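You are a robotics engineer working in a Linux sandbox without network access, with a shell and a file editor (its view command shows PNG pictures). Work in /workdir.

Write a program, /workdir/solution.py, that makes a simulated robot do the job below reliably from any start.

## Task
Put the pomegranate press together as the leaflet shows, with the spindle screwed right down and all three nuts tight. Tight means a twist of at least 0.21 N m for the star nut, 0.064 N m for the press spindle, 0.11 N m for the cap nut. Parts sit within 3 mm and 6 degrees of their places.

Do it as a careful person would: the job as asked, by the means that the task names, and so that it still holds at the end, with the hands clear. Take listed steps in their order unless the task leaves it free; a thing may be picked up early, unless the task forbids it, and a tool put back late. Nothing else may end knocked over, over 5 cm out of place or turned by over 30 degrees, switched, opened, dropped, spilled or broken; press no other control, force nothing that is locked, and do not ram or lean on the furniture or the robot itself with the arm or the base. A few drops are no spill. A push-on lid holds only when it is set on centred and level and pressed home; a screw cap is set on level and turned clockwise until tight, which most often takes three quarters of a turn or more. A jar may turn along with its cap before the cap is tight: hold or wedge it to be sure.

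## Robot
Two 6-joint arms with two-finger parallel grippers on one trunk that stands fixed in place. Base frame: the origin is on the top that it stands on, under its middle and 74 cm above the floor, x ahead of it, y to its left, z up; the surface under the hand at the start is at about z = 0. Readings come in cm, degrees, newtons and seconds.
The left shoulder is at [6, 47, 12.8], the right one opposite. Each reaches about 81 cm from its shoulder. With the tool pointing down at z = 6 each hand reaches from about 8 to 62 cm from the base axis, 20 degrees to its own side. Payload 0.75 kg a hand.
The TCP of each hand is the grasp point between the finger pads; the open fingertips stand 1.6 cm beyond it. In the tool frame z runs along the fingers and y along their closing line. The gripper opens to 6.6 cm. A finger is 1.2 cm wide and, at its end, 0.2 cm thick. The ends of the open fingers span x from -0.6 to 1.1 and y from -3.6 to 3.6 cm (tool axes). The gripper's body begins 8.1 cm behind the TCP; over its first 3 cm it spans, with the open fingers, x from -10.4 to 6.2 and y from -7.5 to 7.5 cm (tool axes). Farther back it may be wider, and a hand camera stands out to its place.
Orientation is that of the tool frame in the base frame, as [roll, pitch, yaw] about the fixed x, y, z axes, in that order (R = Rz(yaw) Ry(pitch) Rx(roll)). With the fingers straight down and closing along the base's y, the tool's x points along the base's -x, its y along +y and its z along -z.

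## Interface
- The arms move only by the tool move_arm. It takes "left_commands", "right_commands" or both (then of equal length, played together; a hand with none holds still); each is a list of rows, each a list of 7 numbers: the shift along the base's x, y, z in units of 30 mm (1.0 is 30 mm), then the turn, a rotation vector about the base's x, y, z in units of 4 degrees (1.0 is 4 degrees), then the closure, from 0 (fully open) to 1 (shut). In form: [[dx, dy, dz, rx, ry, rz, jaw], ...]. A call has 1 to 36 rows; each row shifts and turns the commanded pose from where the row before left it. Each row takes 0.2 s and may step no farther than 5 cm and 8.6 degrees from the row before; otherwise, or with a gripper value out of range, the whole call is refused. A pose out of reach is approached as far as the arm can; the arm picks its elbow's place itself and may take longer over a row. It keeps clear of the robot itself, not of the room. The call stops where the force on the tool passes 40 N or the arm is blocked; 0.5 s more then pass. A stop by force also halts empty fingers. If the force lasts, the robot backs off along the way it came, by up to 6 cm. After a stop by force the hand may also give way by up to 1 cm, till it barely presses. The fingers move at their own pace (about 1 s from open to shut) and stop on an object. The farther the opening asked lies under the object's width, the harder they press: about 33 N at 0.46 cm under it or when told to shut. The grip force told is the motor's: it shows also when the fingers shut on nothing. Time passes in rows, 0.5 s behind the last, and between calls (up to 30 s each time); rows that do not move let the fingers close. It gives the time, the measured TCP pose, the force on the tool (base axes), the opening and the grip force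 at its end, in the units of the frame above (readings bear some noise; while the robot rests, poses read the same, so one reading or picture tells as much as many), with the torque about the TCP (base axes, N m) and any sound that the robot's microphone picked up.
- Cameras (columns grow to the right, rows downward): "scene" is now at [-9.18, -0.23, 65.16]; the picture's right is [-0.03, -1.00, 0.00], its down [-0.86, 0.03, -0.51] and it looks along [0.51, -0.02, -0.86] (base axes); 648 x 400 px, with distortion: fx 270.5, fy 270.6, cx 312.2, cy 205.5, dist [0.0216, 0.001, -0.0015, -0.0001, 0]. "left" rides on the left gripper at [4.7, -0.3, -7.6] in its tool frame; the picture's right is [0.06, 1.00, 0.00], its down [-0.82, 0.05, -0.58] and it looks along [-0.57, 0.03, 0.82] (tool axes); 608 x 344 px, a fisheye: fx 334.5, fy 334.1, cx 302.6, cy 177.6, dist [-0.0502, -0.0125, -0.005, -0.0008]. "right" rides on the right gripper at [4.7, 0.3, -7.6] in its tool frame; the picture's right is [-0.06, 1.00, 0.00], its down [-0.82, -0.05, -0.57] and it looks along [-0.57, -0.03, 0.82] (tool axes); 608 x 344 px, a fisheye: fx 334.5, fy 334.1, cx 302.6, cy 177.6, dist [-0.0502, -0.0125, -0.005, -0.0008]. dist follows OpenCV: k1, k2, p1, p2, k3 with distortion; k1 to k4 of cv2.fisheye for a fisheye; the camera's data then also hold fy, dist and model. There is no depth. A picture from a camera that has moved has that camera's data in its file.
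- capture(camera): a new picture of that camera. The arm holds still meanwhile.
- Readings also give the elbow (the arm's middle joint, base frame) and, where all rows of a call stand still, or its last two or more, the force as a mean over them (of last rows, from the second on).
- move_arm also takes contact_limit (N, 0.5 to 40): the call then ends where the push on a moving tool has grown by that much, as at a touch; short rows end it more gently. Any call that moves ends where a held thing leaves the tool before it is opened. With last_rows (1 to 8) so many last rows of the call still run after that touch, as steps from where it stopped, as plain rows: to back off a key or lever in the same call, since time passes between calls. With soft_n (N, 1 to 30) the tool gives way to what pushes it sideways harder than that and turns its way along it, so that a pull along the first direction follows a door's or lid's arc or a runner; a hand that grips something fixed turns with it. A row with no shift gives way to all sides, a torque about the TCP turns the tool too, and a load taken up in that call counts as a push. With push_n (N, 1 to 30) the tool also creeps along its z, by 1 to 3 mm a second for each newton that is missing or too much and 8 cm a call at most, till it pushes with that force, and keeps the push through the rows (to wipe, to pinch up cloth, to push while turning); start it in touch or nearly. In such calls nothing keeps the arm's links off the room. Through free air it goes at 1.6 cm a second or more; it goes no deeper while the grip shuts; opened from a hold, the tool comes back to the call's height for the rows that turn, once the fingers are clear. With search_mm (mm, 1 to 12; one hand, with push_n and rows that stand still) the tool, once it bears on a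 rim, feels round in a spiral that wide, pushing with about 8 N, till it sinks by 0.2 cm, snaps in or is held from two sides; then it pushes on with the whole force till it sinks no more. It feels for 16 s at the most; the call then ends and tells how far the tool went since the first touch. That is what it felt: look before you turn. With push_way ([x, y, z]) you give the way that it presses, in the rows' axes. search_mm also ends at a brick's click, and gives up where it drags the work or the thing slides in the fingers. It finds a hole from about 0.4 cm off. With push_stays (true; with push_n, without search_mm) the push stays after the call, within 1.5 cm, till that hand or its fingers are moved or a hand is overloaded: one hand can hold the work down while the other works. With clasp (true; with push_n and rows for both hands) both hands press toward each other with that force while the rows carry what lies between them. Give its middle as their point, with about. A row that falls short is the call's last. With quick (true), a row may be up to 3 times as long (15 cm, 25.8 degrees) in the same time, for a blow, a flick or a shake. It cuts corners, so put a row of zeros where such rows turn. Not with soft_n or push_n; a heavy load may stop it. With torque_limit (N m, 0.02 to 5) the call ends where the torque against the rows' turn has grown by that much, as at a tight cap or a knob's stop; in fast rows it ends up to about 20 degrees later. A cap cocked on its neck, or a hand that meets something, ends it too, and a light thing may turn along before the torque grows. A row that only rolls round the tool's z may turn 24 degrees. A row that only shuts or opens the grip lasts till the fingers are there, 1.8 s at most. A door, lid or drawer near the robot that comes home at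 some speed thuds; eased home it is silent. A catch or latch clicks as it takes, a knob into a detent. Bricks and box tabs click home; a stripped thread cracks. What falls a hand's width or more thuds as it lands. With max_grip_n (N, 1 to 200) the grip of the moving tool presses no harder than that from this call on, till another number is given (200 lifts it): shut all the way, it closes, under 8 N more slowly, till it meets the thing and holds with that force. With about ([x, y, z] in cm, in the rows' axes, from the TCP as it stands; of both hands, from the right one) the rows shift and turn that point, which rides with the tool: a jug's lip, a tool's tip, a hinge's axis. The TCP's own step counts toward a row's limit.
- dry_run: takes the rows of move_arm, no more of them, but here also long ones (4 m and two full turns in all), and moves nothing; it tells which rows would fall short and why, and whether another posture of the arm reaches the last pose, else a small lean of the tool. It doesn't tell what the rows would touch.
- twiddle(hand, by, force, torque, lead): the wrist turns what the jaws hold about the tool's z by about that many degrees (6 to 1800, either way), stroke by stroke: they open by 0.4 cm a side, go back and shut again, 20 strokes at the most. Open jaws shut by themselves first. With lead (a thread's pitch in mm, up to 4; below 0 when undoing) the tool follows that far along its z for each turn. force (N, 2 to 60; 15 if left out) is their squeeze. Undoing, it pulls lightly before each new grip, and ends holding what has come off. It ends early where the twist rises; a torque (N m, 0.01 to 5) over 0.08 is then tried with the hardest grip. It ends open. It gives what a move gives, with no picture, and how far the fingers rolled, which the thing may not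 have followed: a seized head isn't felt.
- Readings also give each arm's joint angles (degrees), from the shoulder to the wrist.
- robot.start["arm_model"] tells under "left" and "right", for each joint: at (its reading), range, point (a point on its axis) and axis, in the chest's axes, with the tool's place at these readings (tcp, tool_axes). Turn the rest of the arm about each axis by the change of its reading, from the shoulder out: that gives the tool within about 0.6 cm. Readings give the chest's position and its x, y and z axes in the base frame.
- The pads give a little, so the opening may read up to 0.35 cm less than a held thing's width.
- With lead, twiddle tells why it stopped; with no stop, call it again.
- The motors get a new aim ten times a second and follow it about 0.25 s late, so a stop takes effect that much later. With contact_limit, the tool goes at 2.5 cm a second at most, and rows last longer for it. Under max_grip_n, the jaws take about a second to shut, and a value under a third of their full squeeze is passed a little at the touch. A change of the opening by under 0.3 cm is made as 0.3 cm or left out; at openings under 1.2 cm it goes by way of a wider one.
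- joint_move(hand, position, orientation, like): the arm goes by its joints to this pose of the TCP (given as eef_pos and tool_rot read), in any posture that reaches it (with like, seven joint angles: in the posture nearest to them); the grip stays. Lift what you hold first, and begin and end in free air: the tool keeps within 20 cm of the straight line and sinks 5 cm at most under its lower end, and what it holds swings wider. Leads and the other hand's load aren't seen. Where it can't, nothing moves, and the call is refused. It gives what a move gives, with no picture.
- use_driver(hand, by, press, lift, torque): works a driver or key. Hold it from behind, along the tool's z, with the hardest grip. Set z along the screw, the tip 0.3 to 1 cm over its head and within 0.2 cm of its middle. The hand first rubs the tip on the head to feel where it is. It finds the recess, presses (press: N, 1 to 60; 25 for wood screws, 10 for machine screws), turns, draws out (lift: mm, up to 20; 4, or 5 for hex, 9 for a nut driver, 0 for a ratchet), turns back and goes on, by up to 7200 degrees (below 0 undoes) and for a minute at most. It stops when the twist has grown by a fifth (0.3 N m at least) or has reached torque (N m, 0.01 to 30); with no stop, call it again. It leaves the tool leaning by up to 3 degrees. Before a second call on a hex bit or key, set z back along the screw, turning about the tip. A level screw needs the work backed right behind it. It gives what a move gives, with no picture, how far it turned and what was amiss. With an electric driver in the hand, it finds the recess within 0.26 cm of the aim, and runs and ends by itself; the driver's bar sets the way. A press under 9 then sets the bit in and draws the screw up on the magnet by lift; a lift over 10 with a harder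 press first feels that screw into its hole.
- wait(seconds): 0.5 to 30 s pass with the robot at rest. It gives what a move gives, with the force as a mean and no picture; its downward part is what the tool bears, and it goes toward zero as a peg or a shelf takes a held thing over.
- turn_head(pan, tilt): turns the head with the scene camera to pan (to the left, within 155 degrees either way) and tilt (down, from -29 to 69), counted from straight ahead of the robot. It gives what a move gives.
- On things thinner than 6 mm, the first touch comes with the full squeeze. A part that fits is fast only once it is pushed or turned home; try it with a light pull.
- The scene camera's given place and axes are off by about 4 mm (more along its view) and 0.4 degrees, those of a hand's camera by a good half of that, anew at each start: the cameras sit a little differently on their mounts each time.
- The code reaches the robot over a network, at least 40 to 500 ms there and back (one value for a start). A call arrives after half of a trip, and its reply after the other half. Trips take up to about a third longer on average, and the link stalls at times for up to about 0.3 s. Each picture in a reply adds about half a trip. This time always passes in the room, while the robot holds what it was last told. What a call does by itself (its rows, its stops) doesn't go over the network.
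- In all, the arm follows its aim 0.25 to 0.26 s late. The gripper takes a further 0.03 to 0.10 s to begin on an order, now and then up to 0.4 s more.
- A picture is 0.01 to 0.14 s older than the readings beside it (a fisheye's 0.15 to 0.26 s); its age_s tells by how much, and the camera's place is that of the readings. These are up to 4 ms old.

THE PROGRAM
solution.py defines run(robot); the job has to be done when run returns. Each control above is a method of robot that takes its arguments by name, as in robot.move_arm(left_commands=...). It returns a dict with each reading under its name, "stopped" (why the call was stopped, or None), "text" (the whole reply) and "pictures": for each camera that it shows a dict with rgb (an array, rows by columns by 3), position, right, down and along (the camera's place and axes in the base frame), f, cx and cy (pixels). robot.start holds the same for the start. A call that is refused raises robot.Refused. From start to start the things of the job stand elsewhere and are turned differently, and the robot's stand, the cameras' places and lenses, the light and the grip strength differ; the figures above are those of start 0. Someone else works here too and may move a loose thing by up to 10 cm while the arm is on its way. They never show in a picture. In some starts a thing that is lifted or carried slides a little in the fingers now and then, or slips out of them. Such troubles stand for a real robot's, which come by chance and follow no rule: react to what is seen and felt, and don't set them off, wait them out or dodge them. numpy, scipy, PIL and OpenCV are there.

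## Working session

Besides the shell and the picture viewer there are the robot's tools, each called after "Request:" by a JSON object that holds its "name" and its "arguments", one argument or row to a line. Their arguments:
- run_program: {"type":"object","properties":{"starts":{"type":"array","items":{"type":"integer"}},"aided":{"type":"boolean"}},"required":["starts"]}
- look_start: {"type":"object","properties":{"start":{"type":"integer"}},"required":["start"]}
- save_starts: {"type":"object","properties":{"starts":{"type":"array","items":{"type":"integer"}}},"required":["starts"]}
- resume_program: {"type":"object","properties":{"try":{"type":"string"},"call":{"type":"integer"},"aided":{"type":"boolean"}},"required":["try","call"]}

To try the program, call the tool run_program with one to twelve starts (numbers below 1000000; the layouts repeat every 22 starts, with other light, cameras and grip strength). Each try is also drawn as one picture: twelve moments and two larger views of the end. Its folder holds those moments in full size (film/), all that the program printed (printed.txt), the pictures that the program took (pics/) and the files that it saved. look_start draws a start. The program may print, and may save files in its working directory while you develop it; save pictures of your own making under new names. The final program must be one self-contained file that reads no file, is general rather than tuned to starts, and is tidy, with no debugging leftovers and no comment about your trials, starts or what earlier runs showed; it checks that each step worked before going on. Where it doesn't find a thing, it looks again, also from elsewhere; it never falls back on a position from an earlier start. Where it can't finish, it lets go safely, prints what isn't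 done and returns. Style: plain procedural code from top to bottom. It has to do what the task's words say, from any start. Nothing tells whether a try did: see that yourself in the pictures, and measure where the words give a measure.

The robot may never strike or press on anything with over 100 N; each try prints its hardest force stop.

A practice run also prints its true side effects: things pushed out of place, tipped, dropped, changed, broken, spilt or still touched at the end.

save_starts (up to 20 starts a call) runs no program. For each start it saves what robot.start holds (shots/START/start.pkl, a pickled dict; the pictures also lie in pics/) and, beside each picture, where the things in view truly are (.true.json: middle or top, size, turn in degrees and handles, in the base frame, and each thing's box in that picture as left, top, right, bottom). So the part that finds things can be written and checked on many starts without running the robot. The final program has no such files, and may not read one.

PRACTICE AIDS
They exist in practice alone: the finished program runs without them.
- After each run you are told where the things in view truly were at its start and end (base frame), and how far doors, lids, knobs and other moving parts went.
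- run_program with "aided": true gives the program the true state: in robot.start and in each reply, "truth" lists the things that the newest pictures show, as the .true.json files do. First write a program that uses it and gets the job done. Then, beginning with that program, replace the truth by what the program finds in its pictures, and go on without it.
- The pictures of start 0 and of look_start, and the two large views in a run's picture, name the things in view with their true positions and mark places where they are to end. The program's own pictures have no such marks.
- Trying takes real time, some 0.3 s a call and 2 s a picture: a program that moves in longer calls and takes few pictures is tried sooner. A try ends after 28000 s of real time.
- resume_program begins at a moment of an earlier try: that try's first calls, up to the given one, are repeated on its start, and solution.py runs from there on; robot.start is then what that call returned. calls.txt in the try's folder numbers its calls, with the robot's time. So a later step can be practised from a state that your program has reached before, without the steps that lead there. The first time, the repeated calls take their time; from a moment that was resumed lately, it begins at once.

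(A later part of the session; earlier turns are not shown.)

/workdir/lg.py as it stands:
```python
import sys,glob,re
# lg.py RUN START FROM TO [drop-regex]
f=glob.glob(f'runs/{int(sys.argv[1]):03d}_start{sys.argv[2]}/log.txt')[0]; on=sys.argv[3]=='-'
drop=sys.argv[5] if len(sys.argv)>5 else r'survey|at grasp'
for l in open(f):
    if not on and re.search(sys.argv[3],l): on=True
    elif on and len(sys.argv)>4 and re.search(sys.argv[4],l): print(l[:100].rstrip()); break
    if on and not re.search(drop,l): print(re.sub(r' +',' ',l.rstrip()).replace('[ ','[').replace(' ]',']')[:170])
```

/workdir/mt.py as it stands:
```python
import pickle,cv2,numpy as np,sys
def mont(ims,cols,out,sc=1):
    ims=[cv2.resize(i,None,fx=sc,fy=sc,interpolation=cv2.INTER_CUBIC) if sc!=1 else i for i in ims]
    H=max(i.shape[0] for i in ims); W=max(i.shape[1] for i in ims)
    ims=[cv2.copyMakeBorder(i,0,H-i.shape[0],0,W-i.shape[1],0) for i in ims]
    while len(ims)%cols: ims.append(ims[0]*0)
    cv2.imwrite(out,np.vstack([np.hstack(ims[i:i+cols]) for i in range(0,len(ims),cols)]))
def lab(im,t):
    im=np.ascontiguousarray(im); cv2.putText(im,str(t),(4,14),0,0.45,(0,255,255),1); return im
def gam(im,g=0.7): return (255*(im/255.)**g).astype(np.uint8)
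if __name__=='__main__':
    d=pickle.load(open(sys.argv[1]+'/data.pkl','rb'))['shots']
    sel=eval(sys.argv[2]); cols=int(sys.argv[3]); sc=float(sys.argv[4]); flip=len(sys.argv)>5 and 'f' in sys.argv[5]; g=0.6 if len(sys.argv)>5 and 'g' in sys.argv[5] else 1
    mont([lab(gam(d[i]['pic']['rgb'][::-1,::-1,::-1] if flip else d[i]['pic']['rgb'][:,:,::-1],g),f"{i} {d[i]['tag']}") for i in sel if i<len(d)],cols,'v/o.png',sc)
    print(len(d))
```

```bash
cd /workdir && for s in 89 103 98; do echo == $s; python lg.py 23 $s 'star 2' 'not on its|== *spindle|grip' | head -36; done; cat src/x_tail.py
```

```text
== 89
 calibrated right [1.9 2.33 1.74 0.92 2.45 1.2 1.26] [-0. -0.05 -0.16 -2.38 -0.12 -2.87 0.6 0.03 0.28 -0.13 0.05 0.02]
 sweep ['spindle'] {}
 sweep ['spindle'] {'spindle': 0.19}
== ready call 40 shot 12 t=106.9
 grasp 2.99
 look 0.39 0.72 [0.06 -0.03 -0.07] 0
 look 0.33 0.44 [0.06 -0. -0.01] 0
 look 0.31 0.41 [-0. 0. -0.03] 0
 gap 4.77 9.7
 line up 0.34 0.45 [0.3 -0. 0.51 0.16 -0.24 0.01]
 est-true (mid) [0.02 -0.1 0.12] tilt 0.2 0.0 yaw
 down -0.3 0.13 0.09 [-0.31 0.03] [-0.1, -0.6, 6.2]
 centred [-0.19 -0.02 -0.2 -0.88 -0.41 0.11] [-1.1, -3.6, 4.8]
 seated 0.40@0.10 0.24@0.56 0.20@1.00 [-0.01 -0.04] | true [-0. -8.34 1.4] tilt 0 yaw 165 base [29.7 -11.4 97.]
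== cup call 75 shot 18 t=181.1
 grasp 2.4
 look 0.54 0.94 [-0.19 0.09 -0.05] 0
 look 0.48 0.96 [-0.03 -0.09 -0.04] 0
 look 0.42 0.95 [0.03 0.09 0.01] 0
 gap 5.27 10.2
 line up 0.36 0.45 [0.31 -0.02 0.63 -0.76 0.95 -0.08]
 est-true (mid) [0.06 -0.05 0.07] tilt 0.7 1.0 yaw
 down 1.05 0.13 0.75 [0.03 0.03] [-2.6, -3.2, -0.5]
 down -0.3 0 -0.35 [-0.04 -0.] [2.6, 2.6, 5.3]
 centred [0.05 0.01 0.14 -0.44 0.41 0.] [0.8, 0.9, -2.8]
 seated 0.45@0.10 0.36@0.11 0.23@0.30 [-0.1 0.12] | true [-0.19 -8.21 3.7] tilt 0 yaw 166 base [29.7 -11.4 97.]
== catcher call 104 shot 24 t=244.1
 grasp -0.58
 calibrated left [0.7 0.9 0.96 0.84 0.86] [-0.01 -0.06 -0.13 1.16 -1.19 -0.93 0.05 0.19 0.19 -0.26 -0.05 0.06]
 handover left 1.76 (0.24, array([16. , -7.5]))
 look 0.51 0.92 [0.05 -0.02 -0.01] 0
 look 0.52 0.63 [-0. -0.01 -0.01] 0
 look 0.48 0.62 [0. 0. 0.01] 0
 gap 0.25 26.9
 look 0.37 0.83 [-0.52 -0.31 -0.1] -1
 look 0.41 0.92 [-0.11 -0.09 0.08] 0
== 103
 calibrated right [1.38 1.46 1.41 0.95 2.71 2.61 1.08] [-0.01 -0.08 0.04 -2.3 -0.89 -0.78 -0.45 -0.18 -0.74 -0.17 -0.34 0.05]
 sweep ['spindle'] {'spindle': 0.2}
== ready call 36 shot 11 t=99.2
 grasp 2.87
 look 0.45 0.83 [0.14 -0.52 0.06] 0
 look 0.33 0.51 [0.01 -0.01 -0.] 0
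 look 0.33 0.43 [0.02 0.03 0.05] 0
 gap 4.7 9.8
 line up 0.34 0.44 [0.36 -0. 0.53 0.14 -0.31 0.03]
 est-true (mid) [0.18 0.15 0.27] tilt 0.0 1.0 yaw
 down -0.3 0.13 0.17 [0.08 0.07] [-3.9, -8.8, 10.9]
 centred [0.07 0.08 -0.22 -0.16 -0.45 -0.15] [-4.2, -9.4, 9.6]
 seated 0.37@0.25 0.30@0.27 0.20@0.59 [0.13 0.16] | true [-0.07 -8.44 1.4] tilt 0 yaw 56 base [31.2 -7. -103.]
== cup call 76 shot 17 t=181.1
 grasp 2.4
 look 0.52 0.95 [-0.04 0.52 0.08] 0
 look 0.48 0.96 [0.04 -0.02 0.01] 0
 look 0.42 0.92 [-0.02 0.01 0.02] 0
 gap 5.16 10.2
 line up 0.48 0.42 [0.28 0.01 0.62 -0.12 0.93 -0.]
 est-true (mid) [0.02 0.01 0.15] tilt 0.3 2.0 yaw
 down 1.05 0.13 1.15 [0.04 -0.05] [0.0, -1.4, 0.6]
 down -0.3 0 -0.12 [0.01 -0.04] [-1.5, -2.7, 2.6]
 centred [0.03 -0.1 0.12 -0.21 0.39 0.23] [-0.3, -1.0, 5.2]
 seated 0.54@0.13 0.43@0.14 0.43@0.15 [-0.03 -0.04] | true [-0.16 -8.47 3.7] tilt 0 yaw 164 base [31.2 -7. -103.]
== catcher call 109 shot 23 t=246.5
 grasp -9
 calibrated left [0.68 1.13 0.86 0.9 0.66] [-0. -0.19 -0.26 -0. -1.54 2.1 0.28 0.31 0.22 -0.3 -0.01 0.06]
 handover left 1.67 (0.24, array([13., -3.]))
 look 0.41 0.93 [-0.01 0.05 0.03] 0
 look 0.41 0.86 [0.05 0.01 0.01] 0
 look 0.35 0.85 [-0. -0.01 0.01] 0
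 gap 0.23 27.9
 look 0.34 0.77 [0.83 -0.39 0.12] -1
 look 0.4 0.76 [0.12 0.1 0.08] 0
 look 0.35 0.55 [-0.07 -0.14 -0.] 0
== 98
 calibrated right [0.86 2.63 1.66 1.37 1.88 2.47 2.39] [-0.02 -0.27 0.15 0.02 1.32 -0.56 0.1 -0.73 -0.94 -0.25 -0.74 -0.12]
 sweep ['spindle'] {'spindle': 0.21}
== ready call 38 shot 11 t=113.8
 grasp 3.0
 look 0.51 0.96 [0.39 -0.44 0.15] 0
 look 0.45 0.97 [-0.02 -0.04 0.03] 0
 look 0.37 0.95 [-0.02 -0.01 -0.01] 0
 gap 4.64 10.0
 line up 0.43 0.47 [0.15 0.01 0.48 0.05 -0.01 -0.01]
 est-true (mid) [0.03 -0.17 0.08] tilt 0.2 0.0 yaw
 down -0.3 0.13 -0.08 [0.1 -0.05] [-2.9, -4.4, 9.3]
 centred [0.01 -0.13 -0.12 -0.24 -0.18 -0.26] [-1.5, 0.8, 5.6]
 seated 0.48@0.25 0.38@0.26 0.25@0.70 [-0.05 -0.19] | true [-0.05 -8.38 1.4] tilt 0 yaw -179 base [24.1 -8.2 -67.]
== cup call 66 shot 17 t=166.4
 grasp 2.41
 look 0.59 0.95 [0.11 0.08 0.11] 0
 look 0.52 0.96 [0.02 -0.01 -0.01] 0
 look 0.45 0.93 [-0. -0.02 0.01] 0
 gap 5.24 9.4
 line up 0.44 0.46 [0.18 -0.01 0.65 -0.32 0.3 0.04]
 est-true (mid) [0.02 -0.05 0.09] tilt 0.8 1.0 yaw
 down 1.05 0.13 1.36 [-0.11 -0.02] [0.5, -0.4, 1.7]
 down -0.3 0 0.07 [0.02 0.08] [1.0, 2.4, 5.5]
 centred [-0.02 -0.1 -0.07 -0.17 -0.27 -0.36] [-1.6, -3.0, 3.0]
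 seated 0.49@0.08 0.38@0.11 0.31@0.23 [0.08 0.11] | true [0.12 -8.23 3.7] tilt 0 yaw 57 base [24.1 -8.2 -67.]
== catcher call 95 shot 23 t=220.4
 grasp -9
 calibrated left [1.23 2.88 3.7 1.09 1.67] [0.01 -0.3 -0.4 -3.11 -1.4 0.26 0.56 0.69 0.29 0.05 -0.13 0.05]
 handover left 1.7 (0.24, array([13. , 10.5]))
 look 0.54 0.76 [-0.17 0.05 -0.] 0
 look 0.47 0.92 [0.13 -0.09 -0.03] 0
 look 0.44 0.88 [0.01 -0.03 0.03] 0
 gap 0.27 32.8
 look 0.46 0.85 [-0.37 0.24 0.08] 1
 look 0.39 0.86 [0.09 0.02 0.2] 0
 look 0.37 0.76 [-0.03 -0.02 0.01] 0
import pickle, os, sys, time, numpy as np
np.set_printoptions(precision=2,suppress=True,linewidth=250)
np.set_printoptions(legacy='1.25')
NAMES={'press base':'base','juice cup':'cup','seed catcher':'catcher','juice pan':'pan','drain disc':'disc','press basket':'basket','press plunger':'plunger','spacer tube':'tube','crossbar':'bar','washer':'washer','star nut':'star','press spindle':'spindle','hand grip':'grip','cap nut':'cap'}
def truth_pose(o):
    k=NAMES[o['name']]; c=np.array(o['centre']); T=flat(*c,o['yaw'])@pose(R=rot((o['tilt'],0,0)))
    return T@pose((0,{'base':3.4,'pan':1.58}.get(k,0),-o['size'][2]/2))
def truth_things(truth):
    out={}
    for o in truth or []:
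        if o['name'] in NAMES:
            k=NAMES[o['name']]; n=k
            if k in('tube','washer','star'): n=k+(' 2' if k+' 1' in out else ' 1')
            out[n]=truth_pose(o)
    return out
class Spy:
    "records calls and pictures"
    def __init__(s,robot): s.r=robot; s.start=robot.start; s.Refused=robot.Refused; s.log=[]; s.n=0; s.last=robot.start; s.truth=robot.start.get('truth'); s.known=truth_things(s.truth); s.job=None; os.makedirs('shots',exist_ok=True)
    def __getattr__(s,name):
        def call(**kw):
            r=getattr(s.r,name)(**kw)
            if 'time' in r and 'left_eef_pos' in r: s.last=r
            for c,p in (r.get('pictures') or {}).items():
                s.truth=r.get('truth'); s.known.update(truth_things(s.truth)); p=dict(p); p['rgb']=cv2.imencode('.jpg',p['rgb'],[1,97,cv2.IMWRITE_JPEG_SAMPLING_FACTOR,0x111111])[1]
                pickle.dump(dict(cam=c,pic=p,truth=r.get('truth'),call=len(s.log)+1,job=frozen(s.job),state={k:v for k,v in s.last.items() if k not in('pictures','text','truth')}),open(f'shots/{s.n:03d}.pkl','wb')); s.n+=1; SHOT[0]=s.n-1
            s.log.append((name,kw,{k:v for k,v in r.items() if k not in('pictures','truth')}))
            extra=[l for l in r.get('text','').split('\n') if any(w in l for w in ('sound','heard','thud','crack','click'))] if name!='capture' else []
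            if (r.get('stopped') and 'torque_limit' not in kw) or extra: print('  !!',len(s.log),name,r.get('stopped'),extra)
            return r
        return call
    def save(s,**extra): pickle.dump(dict(log=s.log,**extra),open('data.pkl','wb'))
SHOT=[0]
def frozen(job):
    if job is None: return None
    r,rep=job.robot,job.reply; job.robot=None; job.reply={k:v for k,v in rep.items() if k not in('pictures','truth')}
    for t in job.things.values(): t.shape=None
    b=pickle.dumps(job); job.robot,job.reply=r,rep
    for t in job.things.values(): t.shape=SHAPES[t.kind]
    return b
def thaw(b,robot=None):
    job=pickle.loads(b); job.robot=robot
    for t in job.things.values():
        t.shape=SHAPES[t.kind]
        vars(t).setdefault('failed',[]); vars(t).setdefault('measured',False); t.holder=job.things['base']
        if hasattr(t,'spec'): t.spec=PARTS.get('lying '*t.lying+t.kind,PARTS[t.kind])
    if robot is not None: robot.job=job
    return job
def mark(job,name):
    open(f'state_{name}.pkl','wb').write(frozen(job)); print(f'== {name} call {len(job.robot.log)} shot {SHOT[0]} t={job.reply.get("time")}',flush=True)
def restore(robot,run,name): return thaw(open(f'/workdir/runs/{run}/state_{name}.pkl','rb').read(),robot)

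_search=search
def draw(view,bodies,solids,tag):
    if not view.lens.fisheye: return
    im=cv2.resize((255*(view.rgb[:,:,::-1]/255.)**.75).astype(np.uint8),None,fx=1.5,fy=1.5,interpolation=cv2.INTER_CUBIC) if not hasattr(view,'im') else view.im
    for b in bodies:
        e=visible_edges(view,b,list(bodies)+list(solids))
        if not len(e.index): continue
        find_edges(e,2); w=edge_errors(e,1.0)[2]
        for p,ww in zip(e.pixels,w): cv2.circle(im,tuple(np.round(((p+.5)*1.5-.5)*16).astype(int)),16,(0,255,0) if ww>.15 else (255,0,255),-1,cv2.LINE_AA,4)
    if not hasattr(view,'im'): view.no=SHOT[0]; view.tag=''
    view.im=im; view.tag+=tag+' '; o=im[::-1,::-1].copy(); cv2.putText(o,f'{view.no} {view.tag}',(4,16),0,.6,(0,255,255),1)
    os.makedirs('fits',exist_ok=True); cv2.imwrite(f'fits/{view.no:03d}.jpg',o,[1,85])
def search(view,body,bodies,solids,*a,**k):
    m=_search(view,body,bodies,solids,*a,**k); draw(view,bodies,solids,f"{getattr(bodies[0],'name','')} {m:.2f}"); return m
def nearest_true(job,th):
    T=truth_things(job.robot.truth); B=job.robot.known.get('base'); est=inv(job.things['base'].T)@world(th)
    c=[inv(B)@P for n,P in T.items() if n.split()[0]==th.kind and B is not None]
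    return (min(c,key=lambda P:norm(P[:3,3]-est[:3,3])) if c else None),est
def truly(job,th):
    P,est=nearest_true(job,th); B=job.robot.known.get('base')
    return '' if P is None else f'| true {P[:3,3]} tilt {tilt_of(P):.0f} yaw {yaw_of(P):.0f} base {as_six(B)[[0,1,5]].round(1)}'
def debug_truth(job,arm):
    th=arm.load; P,est=nearest_true(job,th)
    if P is not None:
        mid=(0,0,th.shape.corners[:,2].max()/2)
        print('  est-true (mid)',apply(est,mid)-apply(P,mid),'tilt',round(tilt_of(est),1),round(tilt_of(P),1),'yaw',round(wrap(yaw_of(est)-yaw_of(P),180),1) if is_keyed(th) else '')
_new_job=new_job; _run=run
def new_job(robot):
    job=_new_job(robot)
    if isinstance(robot,Spy): robot.job=job
    return job
def logged(f,robot):
    "runs f with prints going to log.txt; only a digest is printed"
    import io,contextlib,traceback
    robot=Spy(robot)
    with open('log.txt','w',buffering=1) as out, contextlib.redirect_stdout(out):
        try: f(robot)
        except Exception: print('CRASH',traceback.format_exc()[-900:])
    robot.save(); L=open('log.txt').read().split('\n'); last=[l for l in L if l.startswith('==')][-1:]
    print(last,[l[:70] for l in L if l.startswith(('Trouble','CRASH','Not','The'))][:8])
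def run(robot): logged(_run,robot)Exception ignored on flushing sys.stdout:
BrokenPipeError: [Errno 32] Broken pipe
Exception ignored on flushing sys.stdout:
BrokenPipeError: [Errno 32] Broken pipe
```

```bash
cd /workdir && for s in 89 103 98; do python lg.py 23 $s '== star 2' 'Trouble|== spindle' 'survey|stroke' | head -24; done 2>/dev/null
```

```text
== star 2 call 683 shot 120 t=1475.3
 grasp 1.53
 look 0.21 0.76 [-0.26 -0.31 -0.02] 74
 look 0.18 0.75 [-0. -0.05 0.02] 17
 look 0.19 0.75 [-0.03 -0.21 -0.02] -32
 at grasp [0.1 -0.22 -0.05] [-0.05 0.01 0.1 -0.09 -0.01 0.09]
 gap 2.45 27.1
 line up 0.26 0.34 [0.34 -0. 0.74 0.02 2.6 0.9]
 est-true (mid) [0.23 1.48 -0.13] tilt 1.4 1.0 yaw
 down 3.0 0.13 3.54 [-0.16 -0.03] [-1.0, 0.0, 6.1]
 down 3.0 0.22 3.54 [-0.22 -0.04] [-0.9, -1.7, 8.3]
 down 3.0 0.35 3.52 [-0.27 -0.11] [-0.8, -2.9, 6.0]
 down 3.0 0.55 3.5 [-0.29 -0.32] [1.3, 1.9, 7.7]
 line up 0.32 0.32 [0.35 0.01 0.64 0. 2.93 2.43]
 est-true (mid) [0.48 1.79 0.04] tilt 0.8 1.0 yaw
 down 3.0 0.13 3.67 [-0.2 -0.05] [-0.8, -2.7, 4.2]
 down 3.0 0.22 3.68 [-0.25 -0.08] [-2.2, -2.0, 6.7]
 down 3.0 0.35 2.84 [-0.08 -0.04] [-0.5, -4.3, -1.6]
 down 1.2 0 1.62 [-0.25 -0.14] [3.7, 6.2, 1.5]
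 seated 0.09@-0.42 0.07@0.47 0.09@1.67 [0.14 -0.] | true [-16.31 -16.29 1.54] tilt 92 yaw -158 base [29.6 -11.4 97.]
 seated 0.06@-0.36 0.05@-0.02 0.05@1.18 [-0.02 0.05] | true [-16.31 -16.29 1.54] tilt 92 yaw -158 base [29.6 -11.4 97.]
 seated 0.04@-0.35 0.08@0.79 0.08@0.95 [0.04 -0.05] | true [-16.31 -16.29 1.54] tilt 92 yaw -158 base [29.6 -11.4 97.]
 seated 0.06@0.68 0.08@0.96 0.08@1.16 [0.08 -0.02] | true [-16.31 -16.29 1.54] tilt 92 yaw -158 base [29.6 -11.4 97.]
Trouble: the spindle is not on its seat.
== star 2 call 800 shot 136 t=1777.7
 grasp 2.67
 look 0.31 0.49 [2.23 -0.22 -0.02] 4
 look 0.37 0.66 [0.03 -0.18 -0.11] -10
 look 0.28 0.27 [-0.03 0.1 0.02] -9
 at grasp [-0.26 -0.13 -0.18] [-0.14 -0.08 0.34 -0.39 -0.29 0.04]
 gap 2.52 27.8
 line up 0.31 0.27 [0.31 -0.01 0.79 0.66 -0.63 -1.29]
 est-true (mid) [0.16 1.71 -0.09] tilt 1.0 2.0 yaw
 down 3.0 0.13 3.78 [-0.13 -0.21] [-3.1, -3.5, 3.3]
 down 3.0 0.22 3.75 [-0.32 -0.35] [-1.5, -1.7, 7.4]
 down 3.0 0.35 3.73 [-0.14 -0.39] [-2.8, -1.8, 4.3]
 down 3.0 0.55 3.32 [0.08 -0.31] [-2.7, -1.5, 5.4]
 down 1.2 0 3.1 [0.09 -0.19] [-1.4, 3.3, 9.8]
 down 1.2 0.22 1.41 [-0.12 -0.25] [-0.1, -0.7, 3.3]
 seated 0.11@-0.36 0.10@1.02 0.15@1.70 [-0.09 -0.07] | true [25.34 -4.4 1.3] tilt 90 yaw 49 base [31.1 -10.9 -108.]
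 seated 0.06@0.63 0.08@0.94 0.08@1.15 [0.01 0.] | true [25.34 -4.4 1.3] tilt 90 yaw 49 base [31.1 -10.9 -108.]
 seated 0.06@-0.56 0.05@0.86 0.05@1.01 [0. 0.08] | true [25.34 -4.4 1.3] tilt 90 yaw 49 base [31.1 -10.9 -108.]
 seated 0.04@-0.34 0.05@0.78 0.04@1.00 [-0.05 0.04] | true [25.34 -4.4 1.3] tilt 90 yaw 49 base [31.1 -10.9 -108.]
Trouble: the spindle is not on its seat.
== star 2 call 684 shot 118 t=1444.1
 grasp 2.52
 look 0.26 0.48 [0.75 0.02 -0.02] -7
 look 0.35 0.6 [0.03 0.13 0.03] -3
 look 0.28 0.26 [0.15 0.07 0.1] 0
 at grasp [-0.32 0.03 -0.1] [-0.15 -0.18 0.18 -0.51 0.25 0.15]
 gap 2.43 32.9
 line up 0.32 0.27 [0.38 0.01 0.88 0.51 -0.27 -0.23]
 est-true (mid) [-0.08 -0.03 -0.05] tilt 0.9 0.0 yaw
 down 3.0 0.13 3.05 [0.13 0.01] [-1.8, -1.5, 0.6]
 down 1.2 0 1.7 [0.01 -0.06] [1.3, 3.7, 2.2]
 down 1.2 0.22 1.1 [0.13 -0.02] [-2.8, -5.9, 2.7]
 seated 0.20@0.52 0.42@0.94 0.42@0.95 [0.02 -0.01] | true [0.15 0.01 14.8] tilt 0 yaw 150 base [24.2 -8.2 -67.]
 seated 0.41@0.88 0.42@0.90 0.42@0.91 [-0.01 -0.03] | true [0.15 0.01 14.8] tilt 0 yaw 150 base [24.2 -8.2 -67.]
 seated 0.24@0.63 0.43@0.97 0.43@0.98 [-0.01 -0.02] | true [0.15 0.01 14.8] tilt 0 yaw 150 base [24.2 -8.2 -67.]
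 seated 0.31@-0.12 0.30@-0.12 0.14@0.87 [0. -0.03] | true [0.15 0.01 13.8] tilt 0 yaw 101 base [24.2 -8.2 -67.]
 seated 0.32@-0.12 0.30@-0.07 0.13@0.57 [-0.02 0.] | true [0.15 0.01 13.8] tilt 0 yaw 101 base [24.2 -8.2 -67.]
 tighten 0.18 [0.12 0.12 0.15 0.17 0.22] 2.43 [1.0, 0.1, 11.8] 32.8
 seated 0.37@-0.14 0.37@-0.10 0.16@0.66 [-0. -0.02] | true [0.15 0.01 13.8] tilt 0 yaw 91 base [24.2 -8.2 -67.]
== spindle call 789 shot 129 t=1661.8
```

```bash
cd /workdir && cat fm.py; python - <<'E'
import cv2
from mt import mont
ims=[cv2.imread(f'runs/023_start{s}/fits/{i:03d}.jpg') for s,i in ((89,124),(89,125),(103,140),(103,141),(98,122),(98,123))]
mont([i for i in ims if i is not None],2,'v/o.png',0.9)
E
```

```text
import sys,cv2,glob
from mt import mont
a=sys.argv[1].split(',');run=glob.glob(f'runs/{int(a[0]):03d}_start'+(a[1] if len(a)>1 else '*'))[0]; sel=eval(sys.argv[2]); cols=int(sys.argv[3]) if len(sys.argv)>3 else 2; sc=float(sys.argv[4]) if len(sys.argv)>4 else .75
ims=[cv2.imread(f'{run}/fits/{i:03d}.jpg') for i in sel]; ims=[i for i in ims if i is not None]
mont([cv2.resize(i,None,fx=sc,fy=sc,interpolation=cv2.INTER_AREA) for i in ims],cols,'v/o.png')
```

View /workdir/v/o.png

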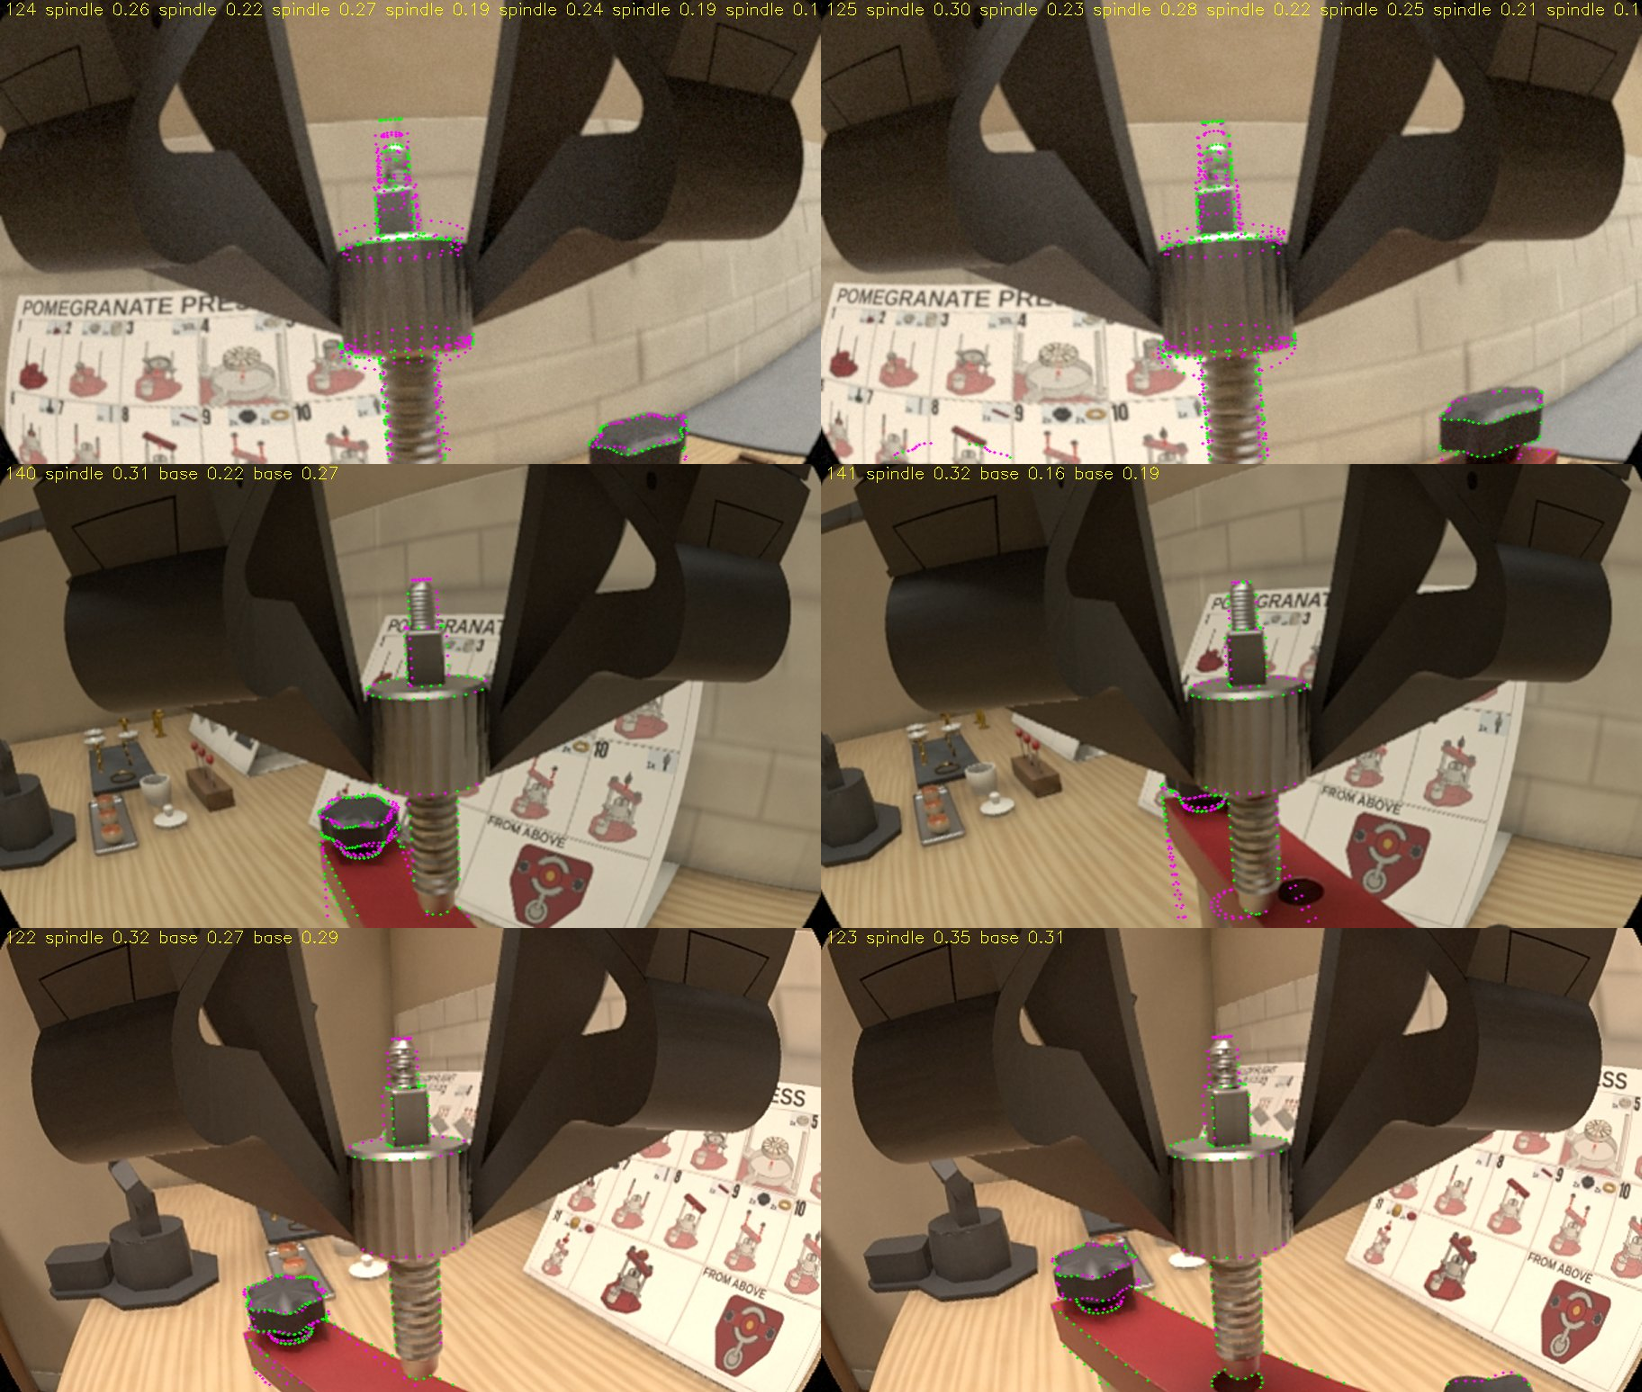

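```bash
cd /workdir && for a in "95|== washer 2" "97|== washer 2" "106|== bar"; do python lg.py 23 "${a%%|*}" "${a##*|}" 'Trouble' 'survey|stroke|look|grasp|tighten' | tail -13; done 2>/dev/null
```

```text
== washer 2 call 568 shot 115 t=1341.1
 gap 3.0 18.5
 line up 0.54 0.46 [0.19 -0. 0.9 0.25 0.27 -0.13]
 est-true (mid) [-0.03 0. -0.27] tilt 0.6 1.0 yaw
 down 0.6 0.13 1.04 [0.13 0.14] [-2.6, -1.5, 2.5]
 !! 592 move_arm None ['heard: thud']
 seated 0.20@0.72 0.21@0.93 0.18@1.19 [0.08 -0.05] | true [-0.6 -16.37 1.8] tilt 180 yaw 30 base [39.6 -17.4 -103.]
 seated 0.10@-0.39 0.10@0.29 0.07@1.65 [-0.04 -0.08] | true [-0.6 -16.37 1.8] tilt 180 yaw 30 base [39.6 -17.4 -103.]
 seated 0.09@0.06 0.10@0.19 0.08@0.72 [-0.1 -0.06] | true [-0.6 -16.37 1.8] tilt 180 yaw 30 base [39.6 -17.4 -103.]
Trouble: the fingers did not close on the star 1.
== washer 2 call 387 shot 82 t=921.0
 gap 3.0 17.7
 line up 0.53 0.28 [0.24 -0. 0.88 0.07 0.89 -0.16]
 down 0.6 0.13 1.34 [0.02 -0.12] [-4.9, -5.4, 3.4]
 down 0.6 0.22 1.33 [0.05 -0.16] [-5.0, -5.6, 4.0]
 down 0.6 0.35 1.26 [0.06 -0.21] [-4.2, -5.2, 2.3]
 down 0.6 0.55 0.99 [0.16 -0.14] [-4.7, -3.3, 2.1]
 !! 413 move_arm None ['heard: thud']
 seated 0.10@0.57 0.10@0.66 0.06@1.51 [-0.06 -0.12]
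 seated 0.07@-0.71 0.08@1.18 0.08@1.69 [-0.01 0.09]
 seated 0.12@-0.92 0.07@0.96 0.05@1.40 [0.03 0.1]
 seated 0.14@-0.51 0.08@0.67 0.07@0.96 [-0.13 -0.02]
Trouble: the star 1 is not on its seat.
 down 0.8 0.22 1.32 [0.08 -0.07] [1.8, 4.5, 17.1]
 down 0.8 0.35 0.23 [0.07 0.18] [-8.9, -13.4, -2.4]
 seated 0.44@-0.07 0.43@-0.03 0.29@0.24 [0.04 -0.03] | true [-6.84 0.05 17.6] tilt 0 yaw 149 base [32.7 -10.9 -104.]
== washer 1 call 484 shot 98 t=1123.4
 gap 1.48 33.2
 line up 0.43 0.47 [0.41 -0. 1.35 0.14 0.06 -0.01]
 est-true (mid) [0.16 0.17 -0.24] tilt 0.5 1.0 yaw
 down 0.8 0.13 1.17 [-0. -0.07] [-3.6, -2.9, 3.7]
 seated 0.14@0.05 0.15@0.83 0.12@1.00 [0.06 0.04] | true [4.9 -1.15 17.8] tilt 180 yaw -67 base [32.7 -10.9 -104.]
 seated 0.08@0.25 0.13@0.70 0.10@0.87 [-0.01 0.01] | true [4.9 -1.15 17.8] tilt 180 yaw -67 base [32.7 -10.9 -104.]
 seated 0.12@0.66 0.13@1.25 0.12@1.48 [-0.1 0.02] | true [4.9 -1.15 17.8] tilt 180 yaw -67 base [32.7 -10.9 -104.]
 seated 0.12@0.35 0.15@0.79 0.13@1.13 [0.03 0.02] | true [4.9 -1.15 17.8] tilt 180 yaw -67 base [32.7 -10.9 -104.]
Trouble: the washer 2 is not on its seat.
```

```bash
cd /workdir && cat > q6.py <<'E'
import glob,re,sys
kind=sys.argv[1]; prev={'star':('washer 2','star 1'),'washer':('bar','washer 1'),'cap':('grip',),'spindle':('star 2',)}[kind]
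for f in sorted(glob.glob(f'runs/{sys.argv[2]}_start*/log.txt')):
    on=False; row=''
    for l in open(f):
        if l.startswith('=='):
            if row: print(f[5:-8],row)
            on=any(l.startswith('== '+p) for p in prev); row=''
        elif on:
            n=re.findall(r'-?\d+\.?\d*',l)
            if 'est-true' in l: row+=f' |e {n[0]} {n[1]} {n[2]}:'
            if l.startswith('   down'): row+=f' {n[2]}({n[3]},{n[4]})'
            if l.startswith('Trouble'): row+=' TROUBLE'; print(f[5:-8],row); on=False; row=''
E
python q6.py star '02[13]'; python q6.py washer '023'
```

```text
021_start66  |e 0.03 0.11 0.13:
021_start66  |e 0.18 -0.69 0.18:
021_start68  |e 0.02 0.14 0.32:
021_start68  |e -0.16 0.11 0.27:
021_start70  |e -0.13 0.09 0.26:
021_start70  |e 0.08 0.11 0.21: TROUBLE
021_start73  |e -0.03 -0.02 0.19:
021_start73  |e 0.04 0.04 0.17:
021_start75  |e -0.01 0.09 0.35:
021_start75  |e 0.09 -0.01 0.2:
021_start76  |e 0.14 -0.04 0.09:
021_start76  |e 0.05 0.16 0.2:
021_start81  |e -0.05 0.06 0.29:
021_start81  |e -0.09 0.1 0.35:
021_start83  |e 0.12 0.11 0.25:
021_start83  |e 0.03 0.07 0.24:
023_start100  |e 0.15 -0.05 0.07: 0.8(0.03,0.02)
023_start100  |e 0.1 0.04 0.04: 0.78(-0.1,-0.05)
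023_start101  |e -0.18 -0.03 0.06: 0.84(0.06,-0.14) TROUBLE
023_start101  |e -0.02 -0.06 0.24: 0.99(0.06,-0.12)
023_start103  |e 0.03 0.01 -0.04: 0.62(0.15,-0.03)
023_start103  |e 0.1 0.01 0.04: 0.82(-0.01,0.14)
023_start88  |e -0.02 0.1 0.02: 1.07(0.07,-0.22) 0.73(0.11,-0.15)
023_start88  |e 0.01 -0.05 -0.06: 0.74(-0.05,0.12)
023_start89  |e -0.09 -0.11 -0.03: 0.83(-0.15,-0.03)
023_start89  |e 0.07 -0. -0.: 0.79(-0.1,-0.11)
023_start93  |e 0.04 0.09 -0.06: 0.79(0.07,-0.)
023_start93  |e -0.04 0.03 0.06: 0.81(0.14,-0.08)
023_start95  |e -0.03 0. -0.27: 1.04(0.13,0.14) TROUBLE
023_start97  1.34(0.02,-0.12) 1.33(0.05,-0.16) 1.26(0.06,-0.21) 0.99(0.16,-0.14) TROUBLE
023_start98  |e -0.12 -0.09 0.04: 0.86(0.24,-0.18)
023_start98  |e -0.12 -0.2 0.01: 0.82(0.09,-0.07)
023_start100  |e 0.02 0.08 -0.13: 0.58(-0.11,-0.01)
023_start100  |e 0.03 0.05 -0.11: 0.68(-0.1,0.07)
023_start101  |e -0.17 0. -0.14: 1.38(0.01,-0.03) 0.93(-0.2,-0.14)
023_start101  |e -0.2 0.07 -0.12: 0.8(-0.17,-0.02)
023_start103  |e 0.12 0.09 -0.07: 1.39(-0.13,-0.15) 1.38(-0.01,-0.15) 1.32(-0.05,0.06) 1.33(-0.07,-0.31) |e 0.15 0.01 -0.03: 1.45(-0.1,-0.14) 1.44(-0.05,-0.22) 1.42(0.06,-0.16) 1.39(0.18,-0.34) |e 0.18 -0.02 0.05: 1.45(0.06,-0.2) 1.43(0.03,-0.28) 1.39(0.09,-0.25) 0.7(-0.03,0.02)
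023_start103  TROUBLE
023_start106  |e 0.06 -0.04 -0.12: 1.34(0.07,0.01) 1.32(0.08,-0.07) 0.23(0.07,0.18)
023_start106  |e 0.16 0.17 -0.24: 1.17(-0.,-0.07) TROUBLE
023_start88  |e 0.23 0.12 -0.05: 1.4(-0.07,-0.02) 1.38(-0.05,-0.01) 1.38(-0.04,-0.05) 1.38(-0.11,0.) |e 0.03 0.08 -0.2: 1.28(0.11,0.08) 0.95(0.18,0.11)
023_start88  |e 0. 0.02 -0.11: 0.73(0.15,-0.02)
023_start89  |e 0.11 -0.15 -0.12: 0.69(-0.06,-0.05)
023_start89  |e 0.05 -0.08 -0.09: 0.73(-0.06,0.02)
023_start93  |e 0.05 -0.03 -0.08: 0.72(0.06,-0.03)
023_start93  |e 0.09 -0.01 -0.02: 0.86(0.03,0.01)
023_start95  |e 0.01 -0.11 -0.05: 1.4(-0.05,-0.07) 1.02(0.07,0.19)
023_start95  |e 0.1 -0.01 -0.13: 0.88(-0.04,-0.04)
023_start97  |e 0.06 0.04 -0.07: 1.33(-0.02,0.01) 1.11(-0.04,0.05)
023_start97  0.85(0.18,-0.07)
023_start98  |e -0.18 -0.03 -0.03: 1.53(0.04,-0.06) 0.95(0.17,-0.2)
023_start98  |e -0.17 -0.1 -0.14: 1.4(-0.03,-0.03) 1.03(0.21,-0.25)
```

```bash
cd /workdir && grep -n -B2 -A3 "slipped" runs/02[0-3]_start*/log.txt | grep -v survey | sed 's/runs\///; s/\/log.txt//' | cut -c1-150 | head -60
```

```text
020_start17-310-   down 0.2 0.35 0.73 [-0.2  -0.02] [0.8, -1.3, 2.7]
020_start17-311-   down 0.2 0.55 0.68 [-0.05  0.06] [1.5, 0.2, 7.1]
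020_start17:312:Trouble: washer 2 slipped out of the fingers.
020_start17-313-  !! 654 move_arm None ['heard: thud']
--
020_start4-65-   down 2.3 0 2.72 [-0.13 -0.  ] [1.9, 1.2, 3.0]
020_start4-66-  !! 177 move_arm stopped in row 6 (right hand): the held thing left the tool; the commanded pose is now the measured one []
020_start4:67:Trouble: pan slipped out of the fingers.
020_start4-69-  grasp 2.88
020_start4-70-  look 0.03 0.01 [-1.61  0.03  0.  ] 8
--
021_start66-268-  gap 2.48 33.0
021_start66-269-  !! 991 move_arm stopped in row 9 (right hand): the held thing left the tool; the commanded pose is now the measured one []
021_start66:270:Trouble: spindle slipped out of the fingers.
021_start66-272-  sweep ['spindle'] {}
021_start66-273-  sweep ['spindle'] {'spindle': 0.13}
--
023_start103-118-  gap 1.42 28.0
023_start103-119-  !! 385 move_arm stopped in row 9 (right hand): the held thing left the tool; the commanded pose is now the measured one []
023_start103:120:Trouble: tube 1 slipped out of the fingers.
023_start103-122-  grasp 2.55
023_start103-123-  look 0.48 0.9 [-0.68  0.36 -0.04] 0
--
023_start109-40-   down 11.4 0 11.96 [-0.04  0.12] [6.7, 4.4, 1.6]
023_start109-41-  !! 129 move_arm stopped in row 29 (right hand): the held thing left the tool; the commanded pose is now the measured one ['heard: th
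023_start109:42:Trouble: pan slipped out of the fingers.
023_start109-45-  sweep ['pan'] {}
--
023_start93-256-  gap 2.49 32.7
023_start93-257-  !! 719 move_arm stopped in row 8 (right hand): the held thing left the tool; the commanded pose is now the measured one []
023_start93:258:Trouble: spindle slipped out of the fingers.
023_start93-260-  sweep ['spindle'] {}
023_start93-261-  sweep ['spindle'] {'spindle': 0.25}
--
023_start95-67-  gap 5.36 18.3
023_start95-68-  !! 208 move_arm stopped in row 7 (right hand): the held thing left the tool; the commanded pose is now the measured one []
023_start95:69:Trouble: disc slipped out of the fingers.
023_start95-71-  grasp 2.41
023_start95-72-  look 0.53 0.79 [-0.19 -0.06 -0.01] 0
```

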